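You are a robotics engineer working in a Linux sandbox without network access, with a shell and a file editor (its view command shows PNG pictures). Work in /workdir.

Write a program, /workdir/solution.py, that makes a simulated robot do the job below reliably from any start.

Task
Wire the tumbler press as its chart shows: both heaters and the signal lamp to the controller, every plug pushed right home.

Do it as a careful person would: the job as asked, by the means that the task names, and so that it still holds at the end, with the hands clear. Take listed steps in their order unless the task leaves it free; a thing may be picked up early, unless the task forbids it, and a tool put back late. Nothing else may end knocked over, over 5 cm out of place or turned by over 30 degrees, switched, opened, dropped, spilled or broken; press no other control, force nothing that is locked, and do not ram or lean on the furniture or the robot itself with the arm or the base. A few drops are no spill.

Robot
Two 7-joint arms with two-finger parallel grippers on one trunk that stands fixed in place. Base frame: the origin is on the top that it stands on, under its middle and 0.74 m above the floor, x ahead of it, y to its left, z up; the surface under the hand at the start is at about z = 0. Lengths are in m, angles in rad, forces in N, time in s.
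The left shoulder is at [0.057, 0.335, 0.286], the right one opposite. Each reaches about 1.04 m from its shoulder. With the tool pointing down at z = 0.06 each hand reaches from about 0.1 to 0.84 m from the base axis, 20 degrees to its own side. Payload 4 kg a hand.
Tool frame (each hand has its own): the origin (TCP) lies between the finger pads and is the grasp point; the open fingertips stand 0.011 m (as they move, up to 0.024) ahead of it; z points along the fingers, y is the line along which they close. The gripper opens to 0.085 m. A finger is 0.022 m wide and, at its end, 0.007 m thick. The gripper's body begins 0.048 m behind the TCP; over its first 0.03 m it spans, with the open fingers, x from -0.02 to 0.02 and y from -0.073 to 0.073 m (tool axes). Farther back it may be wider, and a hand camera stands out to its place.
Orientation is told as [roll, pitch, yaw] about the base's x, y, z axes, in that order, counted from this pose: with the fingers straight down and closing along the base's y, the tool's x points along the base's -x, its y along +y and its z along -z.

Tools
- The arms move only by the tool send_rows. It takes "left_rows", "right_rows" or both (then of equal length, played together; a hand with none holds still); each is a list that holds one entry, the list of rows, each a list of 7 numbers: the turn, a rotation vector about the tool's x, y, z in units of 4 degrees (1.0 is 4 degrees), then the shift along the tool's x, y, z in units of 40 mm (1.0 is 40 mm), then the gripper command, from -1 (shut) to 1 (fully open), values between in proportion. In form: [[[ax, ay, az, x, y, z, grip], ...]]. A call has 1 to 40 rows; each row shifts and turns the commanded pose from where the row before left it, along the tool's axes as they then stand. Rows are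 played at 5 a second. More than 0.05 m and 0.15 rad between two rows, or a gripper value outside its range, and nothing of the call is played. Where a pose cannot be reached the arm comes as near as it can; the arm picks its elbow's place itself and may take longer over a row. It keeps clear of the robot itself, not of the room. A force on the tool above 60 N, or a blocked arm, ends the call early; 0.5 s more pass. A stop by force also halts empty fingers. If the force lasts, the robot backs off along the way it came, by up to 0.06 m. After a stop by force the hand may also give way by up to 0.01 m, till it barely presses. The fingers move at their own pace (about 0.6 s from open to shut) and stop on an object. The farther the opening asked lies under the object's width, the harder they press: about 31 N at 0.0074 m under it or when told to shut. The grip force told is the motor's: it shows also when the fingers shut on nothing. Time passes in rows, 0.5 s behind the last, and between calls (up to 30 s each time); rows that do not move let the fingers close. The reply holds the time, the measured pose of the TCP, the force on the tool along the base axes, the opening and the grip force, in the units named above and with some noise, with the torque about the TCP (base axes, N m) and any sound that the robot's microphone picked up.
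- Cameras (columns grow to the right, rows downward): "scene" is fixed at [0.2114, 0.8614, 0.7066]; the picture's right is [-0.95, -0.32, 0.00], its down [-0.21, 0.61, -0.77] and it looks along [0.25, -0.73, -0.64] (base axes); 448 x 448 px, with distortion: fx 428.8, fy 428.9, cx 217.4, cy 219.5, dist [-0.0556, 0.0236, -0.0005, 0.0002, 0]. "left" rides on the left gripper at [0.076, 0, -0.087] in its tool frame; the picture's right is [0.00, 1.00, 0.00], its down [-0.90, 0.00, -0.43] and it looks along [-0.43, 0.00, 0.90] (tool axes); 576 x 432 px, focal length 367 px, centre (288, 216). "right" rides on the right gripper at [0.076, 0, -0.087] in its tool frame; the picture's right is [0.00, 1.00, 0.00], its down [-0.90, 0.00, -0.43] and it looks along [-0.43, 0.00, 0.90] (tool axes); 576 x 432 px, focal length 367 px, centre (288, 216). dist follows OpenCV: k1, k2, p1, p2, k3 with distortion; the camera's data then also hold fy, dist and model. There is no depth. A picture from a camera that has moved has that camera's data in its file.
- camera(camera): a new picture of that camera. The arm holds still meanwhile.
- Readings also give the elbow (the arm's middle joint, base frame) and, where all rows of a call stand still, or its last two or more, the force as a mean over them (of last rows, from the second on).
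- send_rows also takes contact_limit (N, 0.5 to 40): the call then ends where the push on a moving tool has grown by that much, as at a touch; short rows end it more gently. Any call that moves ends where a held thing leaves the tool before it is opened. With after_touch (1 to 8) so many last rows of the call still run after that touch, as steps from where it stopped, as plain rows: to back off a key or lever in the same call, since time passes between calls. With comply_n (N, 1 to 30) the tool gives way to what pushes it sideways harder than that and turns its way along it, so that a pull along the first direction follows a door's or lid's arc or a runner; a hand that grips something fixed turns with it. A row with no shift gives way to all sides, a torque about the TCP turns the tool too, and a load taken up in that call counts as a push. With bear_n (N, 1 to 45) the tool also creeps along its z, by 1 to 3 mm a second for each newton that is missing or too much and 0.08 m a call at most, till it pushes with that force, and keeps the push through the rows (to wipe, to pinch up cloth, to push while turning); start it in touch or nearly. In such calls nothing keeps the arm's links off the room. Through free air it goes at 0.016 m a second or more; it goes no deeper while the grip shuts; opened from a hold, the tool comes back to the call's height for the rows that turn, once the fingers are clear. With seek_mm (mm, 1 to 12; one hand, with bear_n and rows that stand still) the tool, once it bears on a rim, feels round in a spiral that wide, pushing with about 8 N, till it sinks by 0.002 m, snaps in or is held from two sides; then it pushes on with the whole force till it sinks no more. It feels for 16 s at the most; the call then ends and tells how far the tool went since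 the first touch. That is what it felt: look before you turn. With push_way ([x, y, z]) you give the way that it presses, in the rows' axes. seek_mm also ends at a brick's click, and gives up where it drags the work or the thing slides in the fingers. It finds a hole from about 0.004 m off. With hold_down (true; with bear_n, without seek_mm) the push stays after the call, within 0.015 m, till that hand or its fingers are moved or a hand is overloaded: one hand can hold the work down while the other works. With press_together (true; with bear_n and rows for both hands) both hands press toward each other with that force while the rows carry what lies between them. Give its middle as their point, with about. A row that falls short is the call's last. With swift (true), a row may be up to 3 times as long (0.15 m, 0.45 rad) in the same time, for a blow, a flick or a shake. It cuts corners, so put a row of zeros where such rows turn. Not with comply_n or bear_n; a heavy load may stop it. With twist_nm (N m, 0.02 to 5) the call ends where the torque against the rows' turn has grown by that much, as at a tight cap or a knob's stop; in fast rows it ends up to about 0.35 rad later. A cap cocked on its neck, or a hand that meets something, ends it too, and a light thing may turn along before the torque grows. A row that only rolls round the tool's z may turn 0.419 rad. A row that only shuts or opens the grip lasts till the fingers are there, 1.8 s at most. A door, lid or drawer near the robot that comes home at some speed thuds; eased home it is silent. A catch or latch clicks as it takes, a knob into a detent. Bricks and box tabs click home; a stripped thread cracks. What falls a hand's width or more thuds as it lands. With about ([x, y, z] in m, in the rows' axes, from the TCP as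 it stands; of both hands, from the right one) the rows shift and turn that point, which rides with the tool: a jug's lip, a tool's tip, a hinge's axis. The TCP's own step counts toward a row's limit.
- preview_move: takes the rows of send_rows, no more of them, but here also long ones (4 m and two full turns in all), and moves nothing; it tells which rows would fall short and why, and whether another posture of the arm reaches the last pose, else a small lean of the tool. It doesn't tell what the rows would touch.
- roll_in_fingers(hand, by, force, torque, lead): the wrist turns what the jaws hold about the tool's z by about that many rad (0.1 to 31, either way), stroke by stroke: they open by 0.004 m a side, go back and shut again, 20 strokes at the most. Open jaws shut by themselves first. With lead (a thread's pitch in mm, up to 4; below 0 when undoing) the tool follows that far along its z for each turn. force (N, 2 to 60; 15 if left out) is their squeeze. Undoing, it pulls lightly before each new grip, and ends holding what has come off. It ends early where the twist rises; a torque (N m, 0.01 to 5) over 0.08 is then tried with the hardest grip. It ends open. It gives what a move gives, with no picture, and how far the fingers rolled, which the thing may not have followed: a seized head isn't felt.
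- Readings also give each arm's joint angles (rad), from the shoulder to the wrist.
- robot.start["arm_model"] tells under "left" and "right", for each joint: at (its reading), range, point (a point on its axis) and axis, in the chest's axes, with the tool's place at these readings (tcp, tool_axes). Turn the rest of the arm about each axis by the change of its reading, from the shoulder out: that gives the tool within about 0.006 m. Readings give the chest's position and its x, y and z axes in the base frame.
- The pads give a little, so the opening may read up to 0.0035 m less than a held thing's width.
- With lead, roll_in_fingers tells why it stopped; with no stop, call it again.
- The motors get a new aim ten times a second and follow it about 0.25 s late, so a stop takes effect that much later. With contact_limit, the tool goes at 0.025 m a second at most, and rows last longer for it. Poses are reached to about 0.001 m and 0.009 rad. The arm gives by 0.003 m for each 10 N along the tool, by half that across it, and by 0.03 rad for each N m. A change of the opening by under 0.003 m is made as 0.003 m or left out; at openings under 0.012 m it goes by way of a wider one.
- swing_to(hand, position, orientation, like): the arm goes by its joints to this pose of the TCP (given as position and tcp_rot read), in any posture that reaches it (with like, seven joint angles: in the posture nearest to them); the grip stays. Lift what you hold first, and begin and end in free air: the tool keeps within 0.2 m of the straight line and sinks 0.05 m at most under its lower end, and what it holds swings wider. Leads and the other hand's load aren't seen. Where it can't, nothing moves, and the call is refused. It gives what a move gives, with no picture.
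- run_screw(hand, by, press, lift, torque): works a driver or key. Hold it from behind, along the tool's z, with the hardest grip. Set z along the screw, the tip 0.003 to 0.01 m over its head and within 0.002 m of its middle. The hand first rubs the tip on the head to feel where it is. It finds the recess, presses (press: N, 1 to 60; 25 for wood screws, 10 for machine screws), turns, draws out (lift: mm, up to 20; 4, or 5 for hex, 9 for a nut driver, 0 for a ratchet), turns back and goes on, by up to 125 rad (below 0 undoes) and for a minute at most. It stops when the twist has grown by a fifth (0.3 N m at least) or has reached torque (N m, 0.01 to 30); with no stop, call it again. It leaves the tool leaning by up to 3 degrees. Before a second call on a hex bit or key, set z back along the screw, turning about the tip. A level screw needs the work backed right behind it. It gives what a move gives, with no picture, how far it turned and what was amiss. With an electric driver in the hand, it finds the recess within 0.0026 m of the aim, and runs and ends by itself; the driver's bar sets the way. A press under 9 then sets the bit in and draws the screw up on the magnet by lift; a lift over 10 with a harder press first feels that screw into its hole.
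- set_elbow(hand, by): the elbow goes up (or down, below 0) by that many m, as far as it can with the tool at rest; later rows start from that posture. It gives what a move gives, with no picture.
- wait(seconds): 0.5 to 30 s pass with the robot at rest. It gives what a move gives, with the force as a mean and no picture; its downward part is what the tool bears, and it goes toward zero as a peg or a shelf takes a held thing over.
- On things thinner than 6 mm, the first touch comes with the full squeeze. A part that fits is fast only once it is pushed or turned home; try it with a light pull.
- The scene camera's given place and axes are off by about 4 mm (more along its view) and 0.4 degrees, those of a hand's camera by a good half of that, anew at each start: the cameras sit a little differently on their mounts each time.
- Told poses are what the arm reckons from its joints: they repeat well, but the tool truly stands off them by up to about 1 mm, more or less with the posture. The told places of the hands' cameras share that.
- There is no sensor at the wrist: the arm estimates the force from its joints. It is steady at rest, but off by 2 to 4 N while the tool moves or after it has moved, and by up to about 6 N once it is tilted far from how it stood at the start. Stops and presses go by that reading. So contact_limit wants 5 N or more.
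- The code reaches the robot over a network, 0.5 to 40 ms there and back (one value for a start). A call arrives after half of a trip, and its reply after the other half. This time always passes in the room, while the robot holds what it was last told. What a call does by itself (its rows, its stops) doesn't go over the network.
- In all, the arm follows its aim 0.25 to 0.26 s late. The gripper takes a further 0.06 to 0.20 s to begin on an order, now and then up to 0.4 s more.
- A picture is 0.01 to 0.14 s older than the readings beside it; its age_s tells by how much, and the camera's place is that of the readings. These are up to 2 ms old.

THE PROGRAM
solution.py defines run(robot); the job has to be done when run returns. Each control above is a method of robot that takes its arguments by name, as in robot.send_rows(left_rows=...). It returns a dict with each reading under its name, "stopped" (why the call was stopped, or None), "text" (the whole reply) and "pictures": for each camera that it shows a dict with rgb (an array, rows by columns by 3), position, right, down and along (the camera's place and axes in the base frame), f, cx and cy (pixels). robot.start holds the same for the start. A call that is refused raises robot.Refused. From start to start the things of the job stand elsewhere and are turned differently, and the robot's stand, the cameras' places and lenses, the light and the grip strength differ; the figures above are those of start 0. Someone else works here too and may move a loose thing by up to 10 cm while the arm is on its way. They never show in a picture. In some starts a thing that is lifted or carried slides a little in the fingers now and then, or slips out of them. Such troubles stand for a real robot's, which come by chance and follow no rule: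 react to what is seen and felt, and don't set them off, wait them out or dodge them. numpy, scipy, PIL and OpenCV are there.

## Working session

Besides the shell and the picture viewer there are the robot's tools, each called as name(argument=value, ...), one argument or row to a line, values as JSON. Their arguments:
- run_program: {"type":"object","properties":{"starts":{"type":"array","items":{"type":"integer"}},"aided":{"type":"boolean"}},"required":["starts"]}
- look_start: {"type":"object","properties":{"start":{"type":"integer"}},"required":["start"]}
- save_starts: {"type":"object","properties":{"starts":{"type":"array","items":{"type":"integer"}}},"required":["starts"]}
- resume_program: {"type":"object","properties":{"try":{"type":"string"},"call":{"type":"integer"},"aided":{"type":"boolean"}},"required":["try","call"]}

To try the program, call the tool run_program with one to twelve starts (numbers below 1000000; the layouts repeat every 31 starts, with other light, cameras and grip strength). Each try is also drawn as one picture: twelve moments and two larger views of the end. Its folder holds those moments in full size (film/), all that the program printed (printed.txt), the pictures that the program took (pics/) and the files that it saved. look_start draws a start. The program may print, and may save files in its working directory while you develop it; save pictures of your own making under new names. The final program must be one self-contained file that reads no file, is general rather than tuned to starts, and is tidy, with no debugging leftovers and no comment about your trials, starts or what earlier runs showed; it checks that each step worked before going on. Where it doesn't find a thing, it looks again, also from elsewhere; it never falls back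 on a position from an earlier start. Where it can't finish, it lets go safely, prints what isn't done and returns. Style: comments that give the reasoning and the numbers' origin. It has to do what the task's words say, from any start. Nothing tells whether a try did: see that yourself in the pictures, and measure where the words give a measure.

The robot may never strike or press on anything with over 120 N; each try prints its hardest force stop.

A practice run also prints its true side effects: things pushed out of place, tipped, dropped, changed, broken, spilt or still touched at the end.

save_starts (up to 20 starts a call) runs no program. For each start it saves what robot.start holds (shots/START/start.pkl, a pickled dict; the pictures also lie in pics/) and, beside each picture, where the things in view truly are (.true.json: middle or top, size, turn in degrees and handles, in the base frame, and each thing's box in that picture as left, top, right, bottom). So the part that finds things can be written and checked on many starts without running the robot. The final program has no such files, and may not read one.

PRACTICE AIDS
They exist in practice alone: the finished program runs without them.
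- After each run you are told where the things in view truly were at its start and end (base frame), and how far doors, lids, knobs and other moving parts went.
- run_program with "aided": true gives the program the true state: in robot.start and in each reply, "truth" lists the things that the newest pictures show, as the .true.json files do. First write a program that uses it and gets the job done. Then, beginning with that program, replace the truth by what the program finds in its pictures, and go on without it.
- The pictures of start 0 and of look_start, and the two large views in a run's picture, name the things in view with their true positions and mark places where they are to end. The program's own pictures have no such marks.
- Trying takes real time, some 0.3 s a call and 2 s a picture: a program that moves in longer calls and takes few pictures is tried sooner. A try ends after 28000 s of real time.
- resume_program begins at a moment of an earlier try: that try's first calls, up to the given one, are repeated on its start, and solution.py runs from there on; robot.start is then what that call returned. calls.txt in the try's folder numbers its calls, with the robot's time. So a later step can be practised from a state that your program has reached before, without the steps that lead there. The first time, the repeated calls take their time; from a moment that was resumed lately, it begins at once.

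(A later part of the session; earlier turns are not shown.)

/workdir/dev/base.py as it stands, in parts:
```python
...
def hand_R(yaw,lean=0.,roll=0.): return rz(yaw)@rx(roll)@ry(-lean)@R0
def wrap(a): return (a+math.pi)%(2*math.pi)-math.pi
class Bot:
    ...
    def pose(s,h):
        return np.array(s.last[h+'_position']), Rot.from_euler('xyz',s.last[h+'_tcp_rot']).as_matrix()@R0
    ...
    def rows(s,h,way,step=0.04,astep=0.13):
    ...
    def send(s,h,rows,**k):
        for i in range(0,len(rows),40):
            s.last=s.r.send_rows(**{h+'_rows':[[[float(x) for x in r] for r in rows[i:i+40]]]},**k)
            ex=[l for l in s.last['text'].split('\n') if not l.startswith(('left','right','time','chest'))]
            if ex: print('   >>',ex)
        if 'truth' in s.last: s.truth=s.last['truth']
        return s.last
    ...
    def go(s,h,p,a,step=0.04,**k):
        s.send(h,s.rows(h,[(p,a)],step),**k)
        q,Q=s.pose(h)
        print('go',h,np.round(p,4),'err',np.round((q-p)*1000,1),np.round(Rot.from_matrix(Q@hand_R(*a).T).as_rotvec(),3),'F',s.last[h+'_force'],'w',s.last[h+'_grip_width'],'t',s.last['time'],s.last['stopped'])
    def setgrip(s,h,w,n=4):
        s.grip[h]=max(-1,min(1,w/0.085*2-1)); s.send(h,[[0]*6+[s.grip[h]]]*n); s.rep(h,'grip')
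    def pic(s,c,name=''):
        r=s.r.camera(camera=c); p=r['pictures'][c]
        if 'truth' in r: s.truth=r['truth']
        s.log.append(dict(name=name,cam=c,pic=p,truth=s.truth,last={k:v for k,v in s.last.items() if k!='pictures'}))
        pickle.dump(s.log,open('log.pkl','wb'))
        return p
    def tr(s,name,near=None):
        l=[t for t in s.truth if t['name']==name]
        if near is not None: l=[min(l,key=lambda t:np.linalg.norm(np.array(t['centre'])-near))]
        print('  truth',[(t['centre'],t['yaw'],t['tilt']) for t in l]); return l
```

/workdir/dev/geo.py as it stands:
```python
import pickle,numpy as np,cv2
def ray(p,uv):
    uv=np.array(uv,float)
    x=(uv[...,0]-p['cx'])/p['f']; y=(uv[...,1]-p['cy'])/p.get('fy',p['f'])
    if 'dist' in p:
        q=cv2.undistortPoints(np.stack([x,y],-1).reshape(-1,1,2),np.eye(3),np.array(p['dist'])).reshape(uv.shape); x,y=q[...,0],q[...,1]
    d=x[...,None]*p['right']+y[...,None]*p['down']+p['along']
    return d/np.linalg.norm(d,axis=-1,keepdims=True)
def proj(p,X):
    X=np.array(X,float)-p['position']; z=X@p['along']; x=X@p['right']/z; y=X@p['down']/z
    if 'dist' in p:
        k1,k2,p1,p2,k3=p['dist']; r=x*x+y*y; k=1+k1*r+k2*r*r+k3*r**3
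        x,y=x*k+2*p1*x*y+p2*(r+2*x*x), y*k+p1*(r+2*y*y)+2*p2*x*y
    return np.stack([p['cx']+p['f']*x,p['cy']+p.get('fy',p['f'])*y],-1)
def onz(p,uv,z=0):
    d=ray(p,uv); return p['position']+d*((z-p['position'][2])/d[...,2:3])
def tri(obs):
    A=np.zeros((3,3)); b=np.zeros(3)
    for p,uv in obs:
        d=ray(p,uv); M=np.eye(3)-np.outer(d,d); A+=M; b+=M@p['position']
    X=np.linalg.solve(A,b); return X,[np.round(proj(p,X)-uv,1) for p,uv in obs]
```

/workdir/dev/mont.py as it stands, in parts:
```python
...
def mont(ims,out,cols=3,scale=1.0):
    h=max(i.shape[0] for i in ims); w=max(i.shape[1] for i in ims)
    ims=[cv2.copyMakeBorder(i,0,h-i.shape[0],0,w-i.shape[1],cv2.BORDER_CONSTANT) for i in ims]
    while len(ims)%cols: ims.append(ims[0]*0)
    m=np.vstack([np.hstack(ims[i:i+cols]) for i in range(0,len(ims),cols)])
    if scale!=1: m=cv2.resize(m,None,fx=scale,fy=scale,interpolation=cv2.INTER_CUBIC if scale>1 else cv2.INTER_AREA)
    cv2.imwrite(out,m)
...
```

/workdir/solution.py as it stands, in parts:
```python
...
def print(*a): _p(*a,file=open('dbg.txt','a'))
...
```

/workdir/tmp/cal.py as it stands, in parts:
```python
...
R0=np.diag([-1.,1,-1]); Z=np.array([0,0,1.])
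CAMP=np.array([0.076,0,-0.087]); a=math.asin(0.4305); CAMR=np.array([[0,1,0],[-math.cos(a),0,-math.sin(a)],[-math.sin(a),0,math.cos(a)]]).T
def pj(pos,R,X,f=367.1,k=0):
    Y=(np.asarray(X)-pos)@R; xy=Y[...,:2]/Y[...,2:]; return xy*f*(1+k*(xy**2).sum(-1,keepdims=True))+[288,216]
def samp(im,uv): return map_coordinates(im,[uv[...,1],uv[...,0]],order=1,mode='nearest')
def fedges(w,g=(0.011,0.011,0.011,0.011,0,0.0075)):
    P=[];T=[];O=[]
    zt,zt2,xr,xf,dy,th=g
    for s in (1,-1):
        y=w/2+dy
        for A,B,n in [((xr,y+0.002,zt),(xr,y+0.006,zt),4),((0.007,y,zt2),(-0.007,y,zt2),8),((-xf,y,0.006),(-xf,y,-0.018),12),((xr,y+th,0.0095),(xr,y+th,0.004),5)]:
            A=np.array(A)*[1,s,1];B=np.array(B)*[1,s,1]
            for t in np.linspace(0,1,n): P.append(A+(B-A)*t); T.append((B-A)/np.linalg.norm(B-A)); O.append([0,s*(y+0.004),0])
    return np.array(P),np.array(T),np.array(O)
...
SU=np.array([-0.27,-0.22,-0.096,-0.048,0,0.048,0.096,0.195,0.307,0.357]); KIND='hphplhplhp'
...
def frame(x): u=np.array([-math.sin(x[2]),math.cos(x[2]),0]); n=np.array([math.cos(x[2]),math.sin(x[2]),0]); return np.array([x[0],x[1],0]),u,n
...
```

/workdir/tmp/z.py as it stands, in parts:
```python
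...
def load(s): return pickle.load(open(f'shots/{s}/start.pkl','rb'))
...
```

View /workdir/tmp/m.png

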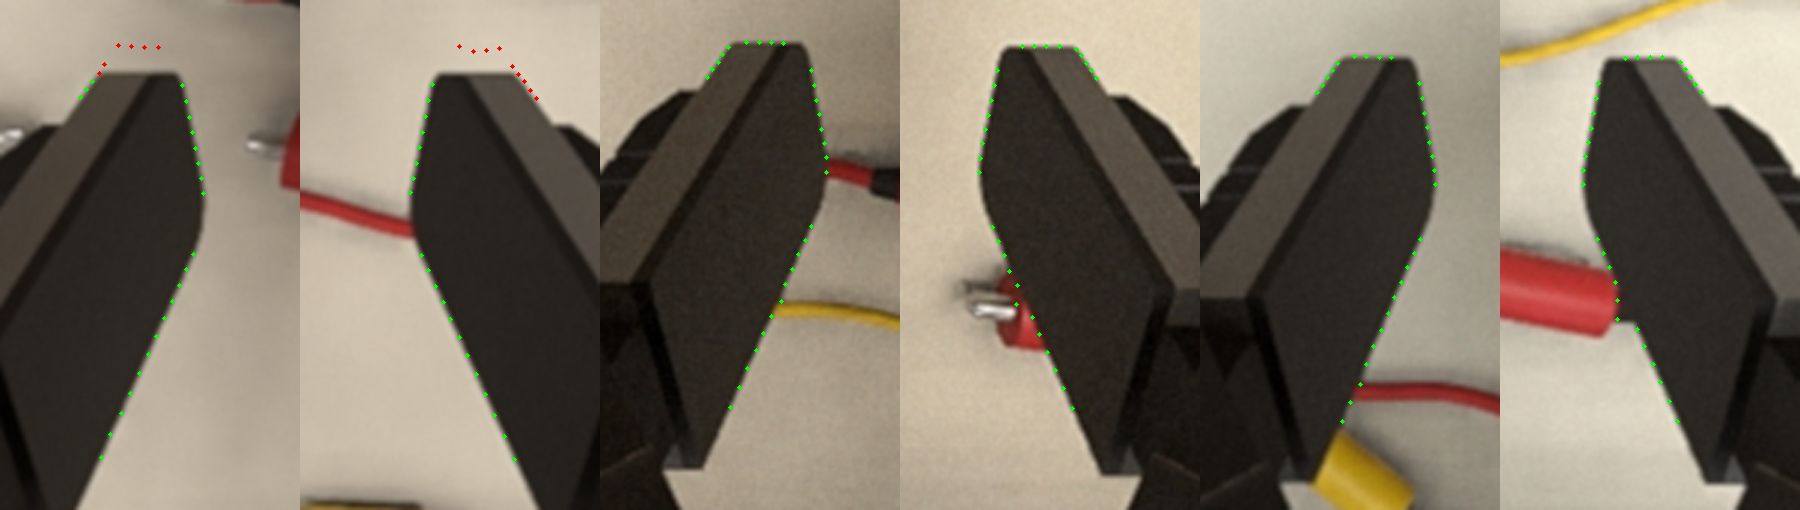

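```bash
cd /workdir; sed -i 's/^SU=np.array.*; KIND/SU=np.array([-0.273,-0.218,-0.096,-0.048,0,0.048,0.096,0.195,0.308,0.362]); KIND/; s/g=(0.011,0.011,0.011,0.011,0,0.0075)/g=(0.0078,0.0088,0.011,0.011,0,0.0075)/; s/(xr,y+th,0.0095),(xr,y+th,0.004)/(xr,y+th,0.0065),(xr,y+th,0.001)/; s/(0.007,y,zt2),(-0.007,y,zt2)/(0.007,y,zt2),(-0.006,y,zt2)/; s/(-xf,y,0.006),(-xf,y,-0.018)/(-xf,y,0.003),(-xf,y,-0.018)/' tmp/cal.py; python3 tmp/cal.py | cut -c1-100
cat > tmp/cal2.py <<'E'
import sys; sys.path.insert(0,'tmp')
from cal import *
D=pickle.load(open('tmp/cal.pkl','rb'))
for src in ('tools','told'):
    def res(v,full=False):
        g=[v[0],v[1],0.011,v[2],0,v[3]]; su=np.insert(v[4:13],4,0); sz=v[13]; out=[]; rs=[];rf=[]
        for m,d in enumerate(D):
            e=v[14+9*m:][:6]; c,u,n=frame(v[20+9*m:][:3]); Rc=CAMR@Rot.from_rotvec(e[3:]).as_matrix()
            r=(((pj(CAMP+e[:3],Rc,fedges(d['w'],g)[0])-d['fq'])*d['fn']).sum(1))[d['ok']]; rf.append(r); out.append(r)
            r=np.array([pj(d[src][i][0]+d[src][i][1]@(CAMP+e[:3]),d[src][i][1]@Rc,c+su[j]*u+sz*Z)-q for i,j,q,_ in d['obs']]).ravel(); rs.append(r); out.append(r*0.5)
            out.append(e/np.array([0.003]*3+[0.004]*3)*0.3)
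        return (rf,rs) if full else np.concatenate(out)
    v=np.r_[0.008,0.009,0.011,0.0075,np.delete(SU,4),0.045,np.concatenate([np.r_[d['e'],d['x']] for d in D])]
    v=least_squares(res,v,x_scale='jac',max_nfev=25,loss='soft_l1',f_scale=0.3).x; rf,rs=res(v,True)
    print(src,'g',v[:4]*1000,v[4:14]*1000); print(np.array([np.std(r) for r in rf]),np.array([np.std(r) for r in rs]))
    print(v[14:].reshape(-1,9)*[1000,1000,1000,1000,1000,1000,1000,1000,57.296])
E
python3 tmp/cal2.py
```

```text
runs/007_start11/log.pkl 58 e [-7.21 -0.44 -0.83 54.72 -0.12 -0.35] rms 0.89 coarse [-4.24 12.73] [-
runs/007_start20/log.pkl 58 e [-2.92  0.   -7.59 28.68 -0.88 -4.3 ] rms 0.78 coarse [-4.24 -4.24] [4
runs/008_start0/log.pkl 57 e [ 0.41 -2.63 -2.23 26.13 -0.53 -2.52] rms 0.83 coarse [ -5.27 -20.98] [
runs/008_start14/log.pkl 57 e [-0.08  0.85 -1.09 16.12  0.73  0.65] rms 0.84 coarse [-9.88  1.54] [-
runs/008_start16/log.pkl 54 e [-4.19 -0.38 -1.51 33.2   1.33  2.38] rms 0.84 coarse [-5.66 -5.66] [4
runs/008_start17/log.pkl 58 e [ 0.91  0.92 -3.81 28.46  0.23 -0.08] rms 0.81 coarse [-14.14  -5.66] 
runs/008_start24/log.pkl 58 e [-5.9   0.38 -1.01 37.9   0.45  1.4 ] rms 0.81 coarse [-11.31   0.28] 
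runs/008_start5/log.pkl 58 e [ 0.47 -0.5  -6.73 12.81 -1.34 -1.88] rms 0.97 coarse [-2.83 -0.03] [45
runs/008_start9/log.pkl 58 e [-2.38  1.4  -4.06 34.97  0.86  1.9 ] rms 0.77 coarse [-5.97 -8.27] [45
tools g [ 8.21 11.14 10.52  6.66] [-272.28 -218.2   -96.12  -48.08   48.01   96.07  195.05  308.32  362.38   44.64]
[0.12 0.25 0.1  0.32 0.19 0.09 0.12 0.65 0.13] [0.32 0.2  0.22 0.27 0.48 0.27 0.36 0.27 0.46]
[[  -3.47   -0.35    4.66    4.19   -0.77   -0.11  297.04   21.05  -45.04]
 [  -0.26    0.17   -3.02   -6.76   -2.34   -4.26  473.2  -127.43   45.01]
 [   2.08   -3.19    1.77   -0.75    3.26   -4.44  402.82  -56.29   45.02]
 [   1.02    1.04    2.15   -2.19   -0.46    2.77  367.43   20.79  -45.06]
 [  -1.97   -0.65    2.79    0.56    3.49    0.92  473.61 -127.68   44.95]
 [   2.98    0.72    0.49   -2.26    1.6    -0.55  473.95 -127.29   44.9 ]
 [  -3.2     0.34    3.55    0.5     0.95    2.04  403.   -126.82   45.01]
 [   1.1    -0.44   -3.63   -1.93   -1.85   -0.6   403.42 -126.65   44.92]
 [   0.08    1.23    0.38    0.76    2.24    2.23  403.76 -126.8    44.98]]
told g [ 8.36 11.08 10.39  6.76] [-272.46 -218.3   -96.13  -48.08   48.06   96.32  195.1   308.51  362.61   44.13]
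[0.14 0.25 0.1  0.33 0.19 0.1  0.12 0.65 0.13] [0.92 0.21 0.27 0.71 0.84 0.29 0.28 0.2  0.39]
[[  -3.76   -0.42    4.23    9.42   -0.21   -0.14  295.67   21.63  -45.03]
 [  -0.12    0.11   -3.08   -6.86   -1.88   -4.38  472.66 -128.1    45.  ]
 [   2.33   -3.06    1.8    -2.01    2.27   -4.17  403.17  -57.28   44.95]
 [   0.73    0.89    1.73    2.91    0.59    2.46  366.94   20.85  -45.06]
 [  -1.76   -0.56    2.8    -0.32    2.91    1.33  473.38 -128.47   44.98]
 [   3.56    0.66    0.85   -7.52    2.03   -0.64  474.63 -127.64   44.97]
 [  -3.15    0.44    3.43    1.46    0.26    2.21  403.45 -126.99   45.1 ]
 [   1.28   -0.34   -3.65   -2.44   -2.55   -0.51  404.16 -127.6    44.95]
 [   0.4     1.29    0.5    -1.53    1.82    2.32  402.73 -127.64   44.95]]
```

```bash
cd /workdir
cat > tmp/t.py <<'E'
import sys; sys.path.insert(0,'tmp')
from cal import *
D=pickle.load(open('tmp/cal.pkl','rb'))
L=pickle.load(open(D[1]['f'],'rb')); e=np.array([-0.26,0.17,-3.02,-6.76,-2.34,-4.26])/1000; c,u,n=frame([0.4732,-0.12743,math.radians(45.01)])
B=np.array([u,n,Z])
def cam(l):
    h=l['cam']
    if h!='right': P=l['pic']; return P['position'],np.array([P['right'],P['down'],P['along']]).T
    p=np.array(l['last'][h+'_position']); R=Rot.from_euler('xyz',l['last'][h+'_tcp_rot']).as_matrix()@R0
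    return p+R@(CAMP+e[:3]),R@CAMR@Rot.from_rotvec(e[3:]).as_matrix()
def box(u0,u1,n0,n1,z0,z1):
    V=np.array([[a,b,cc] for a in(u0,u1) for b in(n0,n1) for cc in(z0,z1)]); return [(V[i],V[j]) for i in range(8) for j in range(i) if bin(i^j).count('1')==1]
def cyl(uu,nn,r,z0,z1):
    a=np.arange(25)*math.pi/12; o=[]
    for z in (z0,z1):
        P=np.c_[uu+r*np.cos(a),nn+r*np.sin(a),a*0+z]; o+=list(zip(P[:-1],P[1:]))
    return o
S=box(-0.125,0.125,-0.11,0,0,0.08)+box(-0.305,-0.185,-0.12,0,0,0.07)+box(0.275,0.395,-0.12,0,0,0.07)+box(0.169,0.221,-0.052,0,0,0.07)+cyl(-0.245,-0.06,0.043,0.07,0.185)+cyl(0.335,-0.06,0.047,0.07,0.185)+cyl(0.195,-0.026,0.016,0.07,0.125)+box(-0.17,0.17,-0.135,-0.13,0.1,0.3)+cyl(-0.195,-0.06,0.007,0.18,0.23)+cyl(0.39,-0.06,0.007,0.18,0.23)
ims=[]
for i in (1,2,4,7,9,11):
    l=L[i]; pos,R=cam(l); im=l['pic']['rgb'][:,:,::-1].copy()
    for a,b in S:
        X=c+np.array([a,b])@B
        if ((X-pos)@R[:,2]).min()<0.03: continue
        q=(pj(pos,R,X)*16).astype(int); cv2.line(im,tuple(q[0]),tuple(q[1]),(0,255,0),1,cv2.LINE_AA,4)
    ims.append(im)
mont(ims,'tmp/m.png',3)
ims=[]
for i,z in ((3,0.008),(6,0.008),(6,0.0065),(3,0.0065),(10,0.012)):
    pass
E
python3 tmp/t.py
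```

```text
(no output)
```

View /workdir/tmp/m.png

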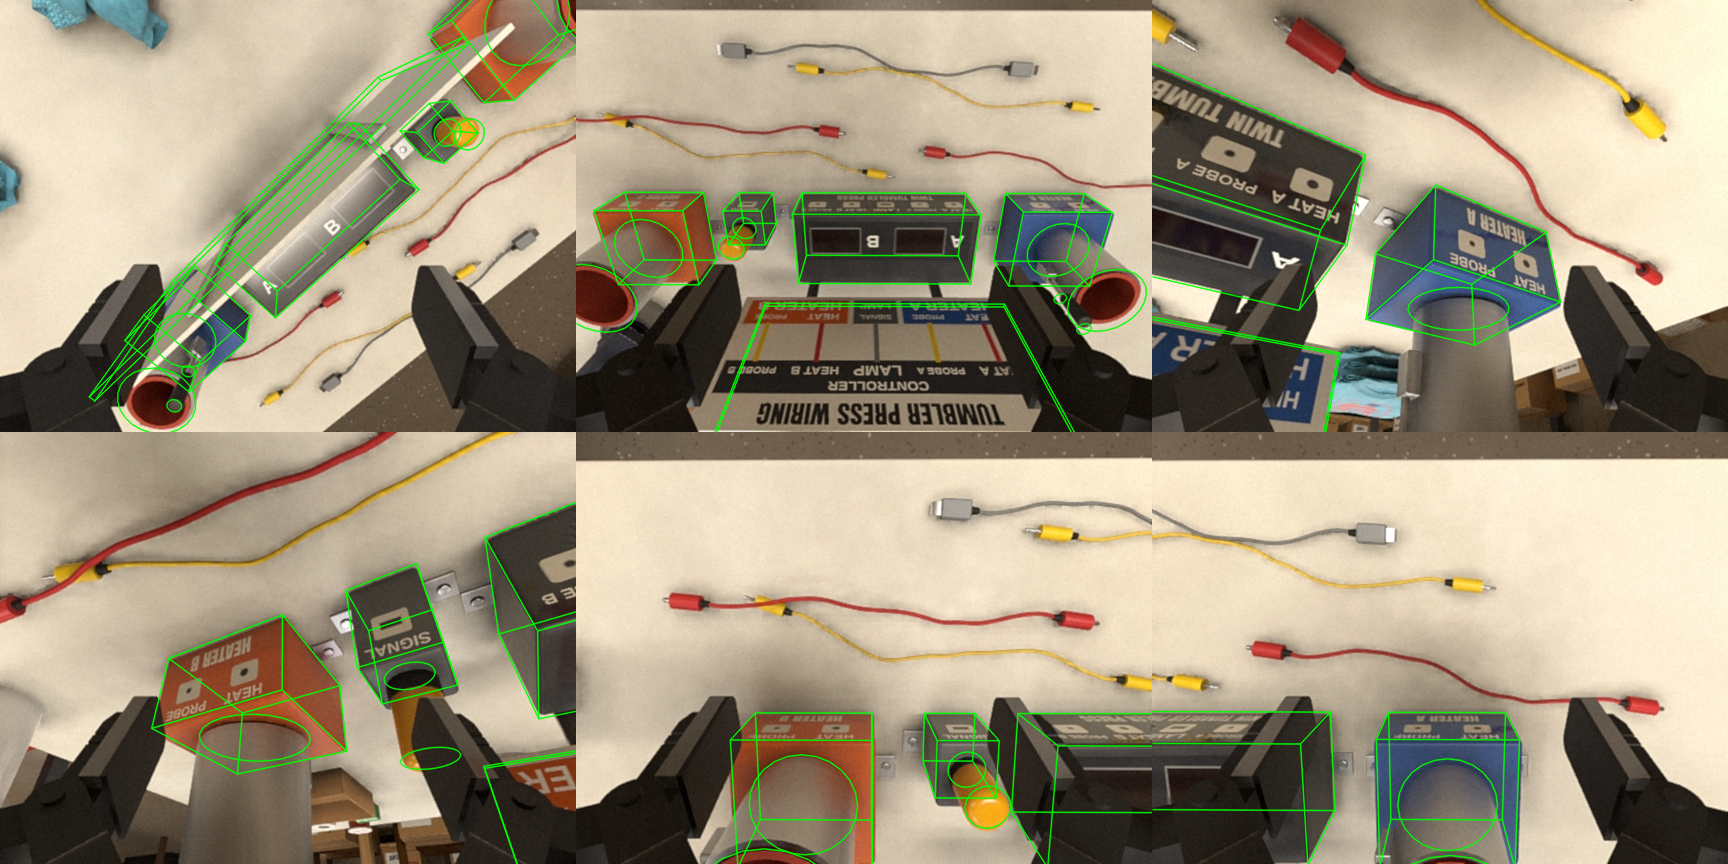

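```bash
cd /workdir; sed -i '/^S=box/,$d' tmp/t.py; cp tmp/t.py tmp/hdr.py; cat >> tmp/t.py <<'E'
pos,R=cam(L[1]); r=least_squares(lambda v:(pj(pos,R,c+np.array([[-v[0],v[1],v[2]],[v[0],v[1],v[2]]])@B)-[[135,377],[513,24]]).ravel(),[0.19,-0.13,0.3]); print('chart top',r.x*1000,r.fun)
def onz(i,uv,z):
    pos,R=cam(L[i]); d=R@[(uv[0]-288)/367.1,(uv[1]-216)/367.1,1]; return B@(pos+d*(z-pos[2])/d[2]-c)*1000
print('cylB front',onz(9,(803-576,765-432),0.07),'A',onz(11,(1447-1152,766-432),0.07),onz(4,(1460-1152,296),0.07),onz(7,(254,716-432),0.07),'edge',onz(9,(288,27),0))
print('A top',[onz(2,q,0.185) for q in [(1079-576,293),(1141-576,293),(1110-576,270)]],'B',[onz(2,q,0.185) for q in [(634-576,300),(603-576,271)]])
ims=[]
for run,i,name in ((1,3,'heater plug'),(0,3,'heater plug'),(1,3,'probe plug'),(0,3,'probe plug'),(1,10,'lamp plug'),(7,3,'lamp plug')):
    d=D[run]; L=pickle.load(open(d['f'],'rb')); l=L[i]; h=l['cam']
    e=np.array({0:[-3.47,-0.35,4.66,4.19,-0.77,-0.11],1:[-0.26,0.17,-3.02,-6.76,-2.34,-4.26],7:[1.1,-0.44,-3.63,-1.93,-1.85,-0.6]}[run])/1000
    p=np.array(l['last'][h+'_position']); R=Rot.from_euler('xyz',l['last'][h+'_tcp_rot']).as_matrix()@R0; pos,R=p+R@(CAMP+e[:3]),R@CAMR@Rot.from_rotvec(e[3:]).as_matrix()
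    t=min([t for t in l['truth'] if t['name']==name],key=lambda t:np.linalg.norm(pj(pos,R,t['centre'])-[288,216])); y=math.radians(t['yaw']+90); dd=np.array([math.cos(y),math.sin(y),0]); ss=np.cross(Z,dd)
    a,b=np.meshgrid(np.arange(-300,300)*0.0001,np.arange(-150,150)*0.0001); X=np.array(t['centre'])+a[...,None]*dd+b[...,None]*ss
    uv=pj(pos,R,X).astype(np.float32); im=cv2.remap(l['pic']['rgb'][:,:,::-1],uv[...,0],uv[...,1],cv2.INTER_CUBIC)
    for k in range(0,600,50): cv2.line(im,(k,0),(k,30 if k!=300 else 60),(255,0,0),1)
    for k in range(0,300,50): cv2.line(im,(0,k),(30,k),(255,0,0),1)
    v=pos-t['centre']; cv2.putText(im,'%.2f %.2f'%(v@dd/v[2],v@ss/v[2]),(450,290),0,0.6,(255,0,0),1); ims.append(im)
mont(ims,'tmp/m.png',2)
E
python3 tmp/t.py
```

```text
chart top [289.9  -81.8  127.41] [ 0.96  1.02 -0.75 -0.79]
cylB front [333.93 -22.63  70.  ] A [-244.74  -23.92   70.  ] [-231.24  -36.04   70.  ] [312.17 -23.2   70.  ] edge [282.51 244.61   0.  ]
A top [array([-211.55,  -48.86,  185.  ]), array([-280.86,  -48.56,  185.  ]), array([-237.7 ,  -18.41,  185.  ])] B [array([289.96, -60.65, 185.  ]), array([313.81, -21.96, 185.  ])]
```

View /workdir/tmp/m.png

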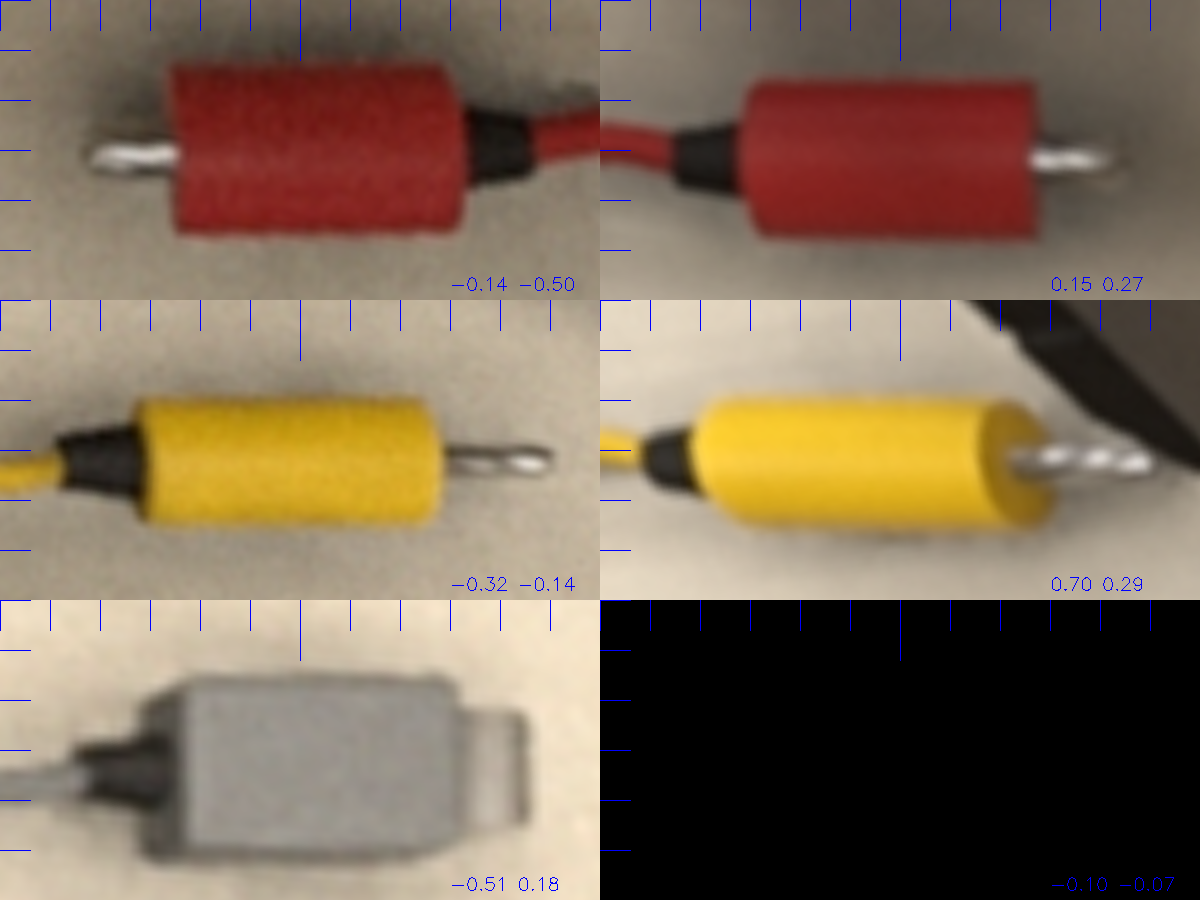

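```bash
cd /workdir
cat > dev/e5.py <<'E'
def run(robot):
    b=Bot(robot); h='right'; Z=np.array([0,0,1.]); o='left'; sg=1
    for hh,s in (('left',1),('right',-1)):
        p=b.pose(hh)[0]; b.send(hh,b.rows(hh,[([p[0],p[1],0.42],[0])]))
    b.send(o,b.rows(o,[([0.3,0.6*sg,0.42],[0.6*sg,0]),([0.0,0.72*sg,0.36],[1.5*sg,0])]))
    th=math.radians(45); n=np.array([math.cos(th),math.sin(th),0]); u=np.array([-n[1],n[0],0])
    c=np.array([0.4732,-0.1274,0]); Y=th-math.pi; L=math.radians(16)
    b.go(h,c+0.1*n+0.38*Z,[Y,0])
    def tipdown(lean,yaw): return hand_R(yaw,lean)@[0,0,0.0235]
    for name,near,r,pin,dest in (('probe plug',[0.49,-0.098,0],0.0062,0.014,(0.095,0.035)),('heater plug',[0.57,-0.13,0],0.0078,0.010,(0.10,-0.08))):
        b.truth=robot.start['truth']; t=b.tr(name,np.array(near))[0]; y=math.radians(t['yaw']+90); d=np.array([math.cos(y),math.sin(y),0]); P=np.array(t['centre'])
        P=P-d*(pin-0.008)/2
        ya=y+math.pi/2; ya=Y+wrap(ya-Y)
        if abs(ya-Y)>math.pi/2: ya=Y+wrap(ya+math.pi-Y)
        le=0.15; G=P.copy(); G[2]=r+0.0042; G=G-tipdown(le,ya)
        b.go(h,G+0.05*Z+0.02*n,[ya,le]); b.setgrip(h,0.038)
        b.go(h,G+0.012*Z,[ya,le],step=0.02); b.go(h,G+0.006*Z,[ya,le]); b.pic(h)
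        b.go(h,G-0.008*Z,[ya,le],step=0.002,contact_limit=5); print('tip z',(b.pose(h)[0]+tipdown(le,ya))[2]); b.pic(h); b.tr(name,P)
        b.setgrip(h,0); b.pic(h); b.tr(name,P)
        q=b.pose(h)[0]; b.go(h,q+0.025*Z+0.005*n,[ya,le],step=0.01); b.pic(h); b.tr(name,P)
        T=c+dest[0]*n+dest[1]*u; T[2]=q[2]
        b.go(h,T+0.025*Z,[ya,le],step=0.02); b.go(h,T+0.002*Z,[ya,le],step=0.01); b.setgrip(h,0.04); b.go(h,T+0.1*Z,[ya,le]); b.pic(h); b.tr(name,T)
E
cat dev/base.py dev/e5.py > solution.py
```

```text
(no output)
```

run_program(
  starts=[20],
  aided=true,
)

```text
start 20: the program ran to its end; ended at 43 s after 36 calls; force stops 0; side effects: none; picture: runs/009_start20/film.png
truly, at the start (base frame, m): heater lead middle [0.68, -0.28, 0.004]; heater plug middle [0.791, -0.431, 0.008], turned -144.0 degrees; heater plug middle [0.57, -0.13, 0.008], turned 36.0 degrees; probe lead middle [0.638, -0.076, 0.003]; probe plug middle [0.754, -0.225, 0.006], turned -142.0 degrees; probe plug middle [0.523, 0.074, 0.006], turned 38.0 degrees; lamp lead middle [0.598, 0.013, 0.003]; lamp plug middle [0.722, -0.126, 0.006], turned -138.0 degrees; lamp plug middle [0.474, 0.153, 0.006], turned 42.0 degrees; heater lead middle [0.359, 0.135, 0.01]; heater plug middle [0.485, -0.005, 0.008], turned 37.0 degrees; heater plug middle [0.233, 0.274, 0.008], turned -140.0 degrees; probe lead middle [0.381, 0.056, 0.003]; probe plug middle [0.49, -0.098, 0.007], turned -145.0 degrees; probe plug middle [0.286, 0.217, 0.006], turned 25.0 degrees
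truly, at the end (base frame, m): heater lead middle [0.692, -0.273, 0.004]; heater plug middle [0.791, -0.43, 0.008], turned -144.0 degrees; heater plug middle [0.596, -0.114, 0.008], turned 34.0 degrees; probe lead middle [0.638, -0.076, 0.003]; probe plug middle [0.754, -0.225, 0.006], turned -142.0 degrees; probe plug middle [0.523, 0.074, 0.006], turned 38.0 degrees; lamp lead middle [0.598, 0.013, 0.003]; lamp plug middle [0.722, -0.126, 0.006], turned -138.0 degrees; lamp plug middle [0.474, 0.153, 0.006], turned 42.0 degrees; heater lead middle [0.359, 0.135, 0.01]; heater plug middle [0.485, -0.004, 0.008], turned 36.0 degrees; heater plug middle [0.233, 0.273, 0.008], turned -140.0 degrees; probe lead middle [0.382, 0.075, 0.007]; probe plug middle [0.519, -0.042, 0.008], turned -134.0 degrees; probe plug middle [0.286, 0.217, 0.007], turned 17.0 degrees
 t 23.1 None
  truth [([0.493, -0.094, 0.031], -145.0, 93)]
go right [ 0.5156 -0.0355  0.0582] err [ 0.3 -0.  -0.9] [-0.001  0.002  0.004] F [0.3, -1.6, 1.5] w 0.0281 t 24.3 None
go right [ 0.5156 -0.0355  0.0352] err [ 1.  -0.2  3.5] [0.002 0.001 0.003] F [0.2, -1.9, 6.2] w 0.0281 t 25.4 None
grip right [ 0.5168 -0.0356  0.0402] [-2.5273  0.152  -0.002 ] F [-0.7, -1.3, 0.4] T [0.11, -0.12, -0.15] w 0.0395 0.0 t 27.9 None
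go right [ 0.5156 -0.0355  0.1332] err [-2.4  0.5 -3.8] [ 0.    -0.006 -0.005] F [0.1, -1.5, -0.5] w 0.0395 t 29.1 None
  truth [([0.519, -0.042, 0.008], -134.0, 81)]
  truth [([0.57, -0.13, 0.008], 36.0, 90)]
go right [ 0.5876 -0.1146  0.0852] err [ 0.1 -0.3 -1. ] [-0.001  0.002  0.001] F [0.9, -0.7, 0.8] w 0.0395 t 30.3 None
grip right [ 0.5877 -0.1151  0.0844] [-2.5123  0.152  -0.002 ] F [1.3, -0.1, 0.5] T [0.22, 0.11, -0.01] w 0.0395 0.0 t 31.6 None
go right [ 0.5734 -0.1287  0.0472] err [ 0.9  0.  -0. ] [0.    0.003 0.001] F [1.7, -0.4, 1.5] w 0.0395 t 32.7 None
go right [ 0.5734 -0.1287  0.0412] err [-0.8  0.4  0.4] [ 0.001 -0.006  0.003] F [1.6, 0.0, 2.6] w 0.0395 t 33.4 None
   >> ["stopped in row 8 (right hand): the force on the tool changed by as much as was asked; the commanded pose now lies on the row's line, as far along as the tool got"]
go right [ 0.5734 -0.1287  0.0272] err [ 0.3 -0.8  5.2] [ 0.002  0.002 -0.007] F [1.0, 0.4, 1.3] w 0.0388 t 35.5 stopped in row 8 (right hand): the force on the tool changed by as much as was asked; the commanded pose now lies on the row's line, as far along as the tool got
tip z 0.009163879668503003
  truth [([0.569, -0.129, 0.008], 38.0, 90)]
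grip right [ 0.5739 -0.1286  0.0344] [-2.5215  0.153   0.003 ] F [-0.3, 1.3, 4.3] T [0.01, -0.05, -0.04] w 0.0281 26.8 t 36.9 None
  truth [([0.569, -0.131, 0.008], 35.0, 91)]
go right [ 0.5774 -0.1251  0.0594] err [-0.3  0.2 -2.1] [ 0.003  0.001 -0.   ] F [0.4, 0.3, 0.6] w 0.0281 t 38.0 None
  truth [([0.572, -0.127, 0.031], 35.0, 91)]
go right [ 0.6005 -0.1133  0.0594] err [-0.4 -1.1 -0.3] [ 0.002  0.002 -0.   ] F [1.1, -0.2, 2.9] w 0.0281 t 39.0 None
go right [ 0.6005 -0.1133  0.0364] err [0.4 0.5 1.2] [-0.003 -0.004  0.004] F [0.3, 0.6, 1.2] w 0.0281 t 40.1 None
grip right [ 0.6009 -0.1129  0.0373] [-2.5093  0.149   0.0049] F [0.0, 0.8, 0.9] T [-0.35, 0.18, 0.0] w 0.0399 0.2 t 41.6 None
go right [ 0.6005 -0.1133  0.1344] err [ 0.   0.2 -1.2] [-0.002 -0.001  0.004] F [2.6, 0.2, 0.4] w 0.0399 t 43.5 None
  truth [([0.596, -0.114, 0.008], 34.0, 90)]
```

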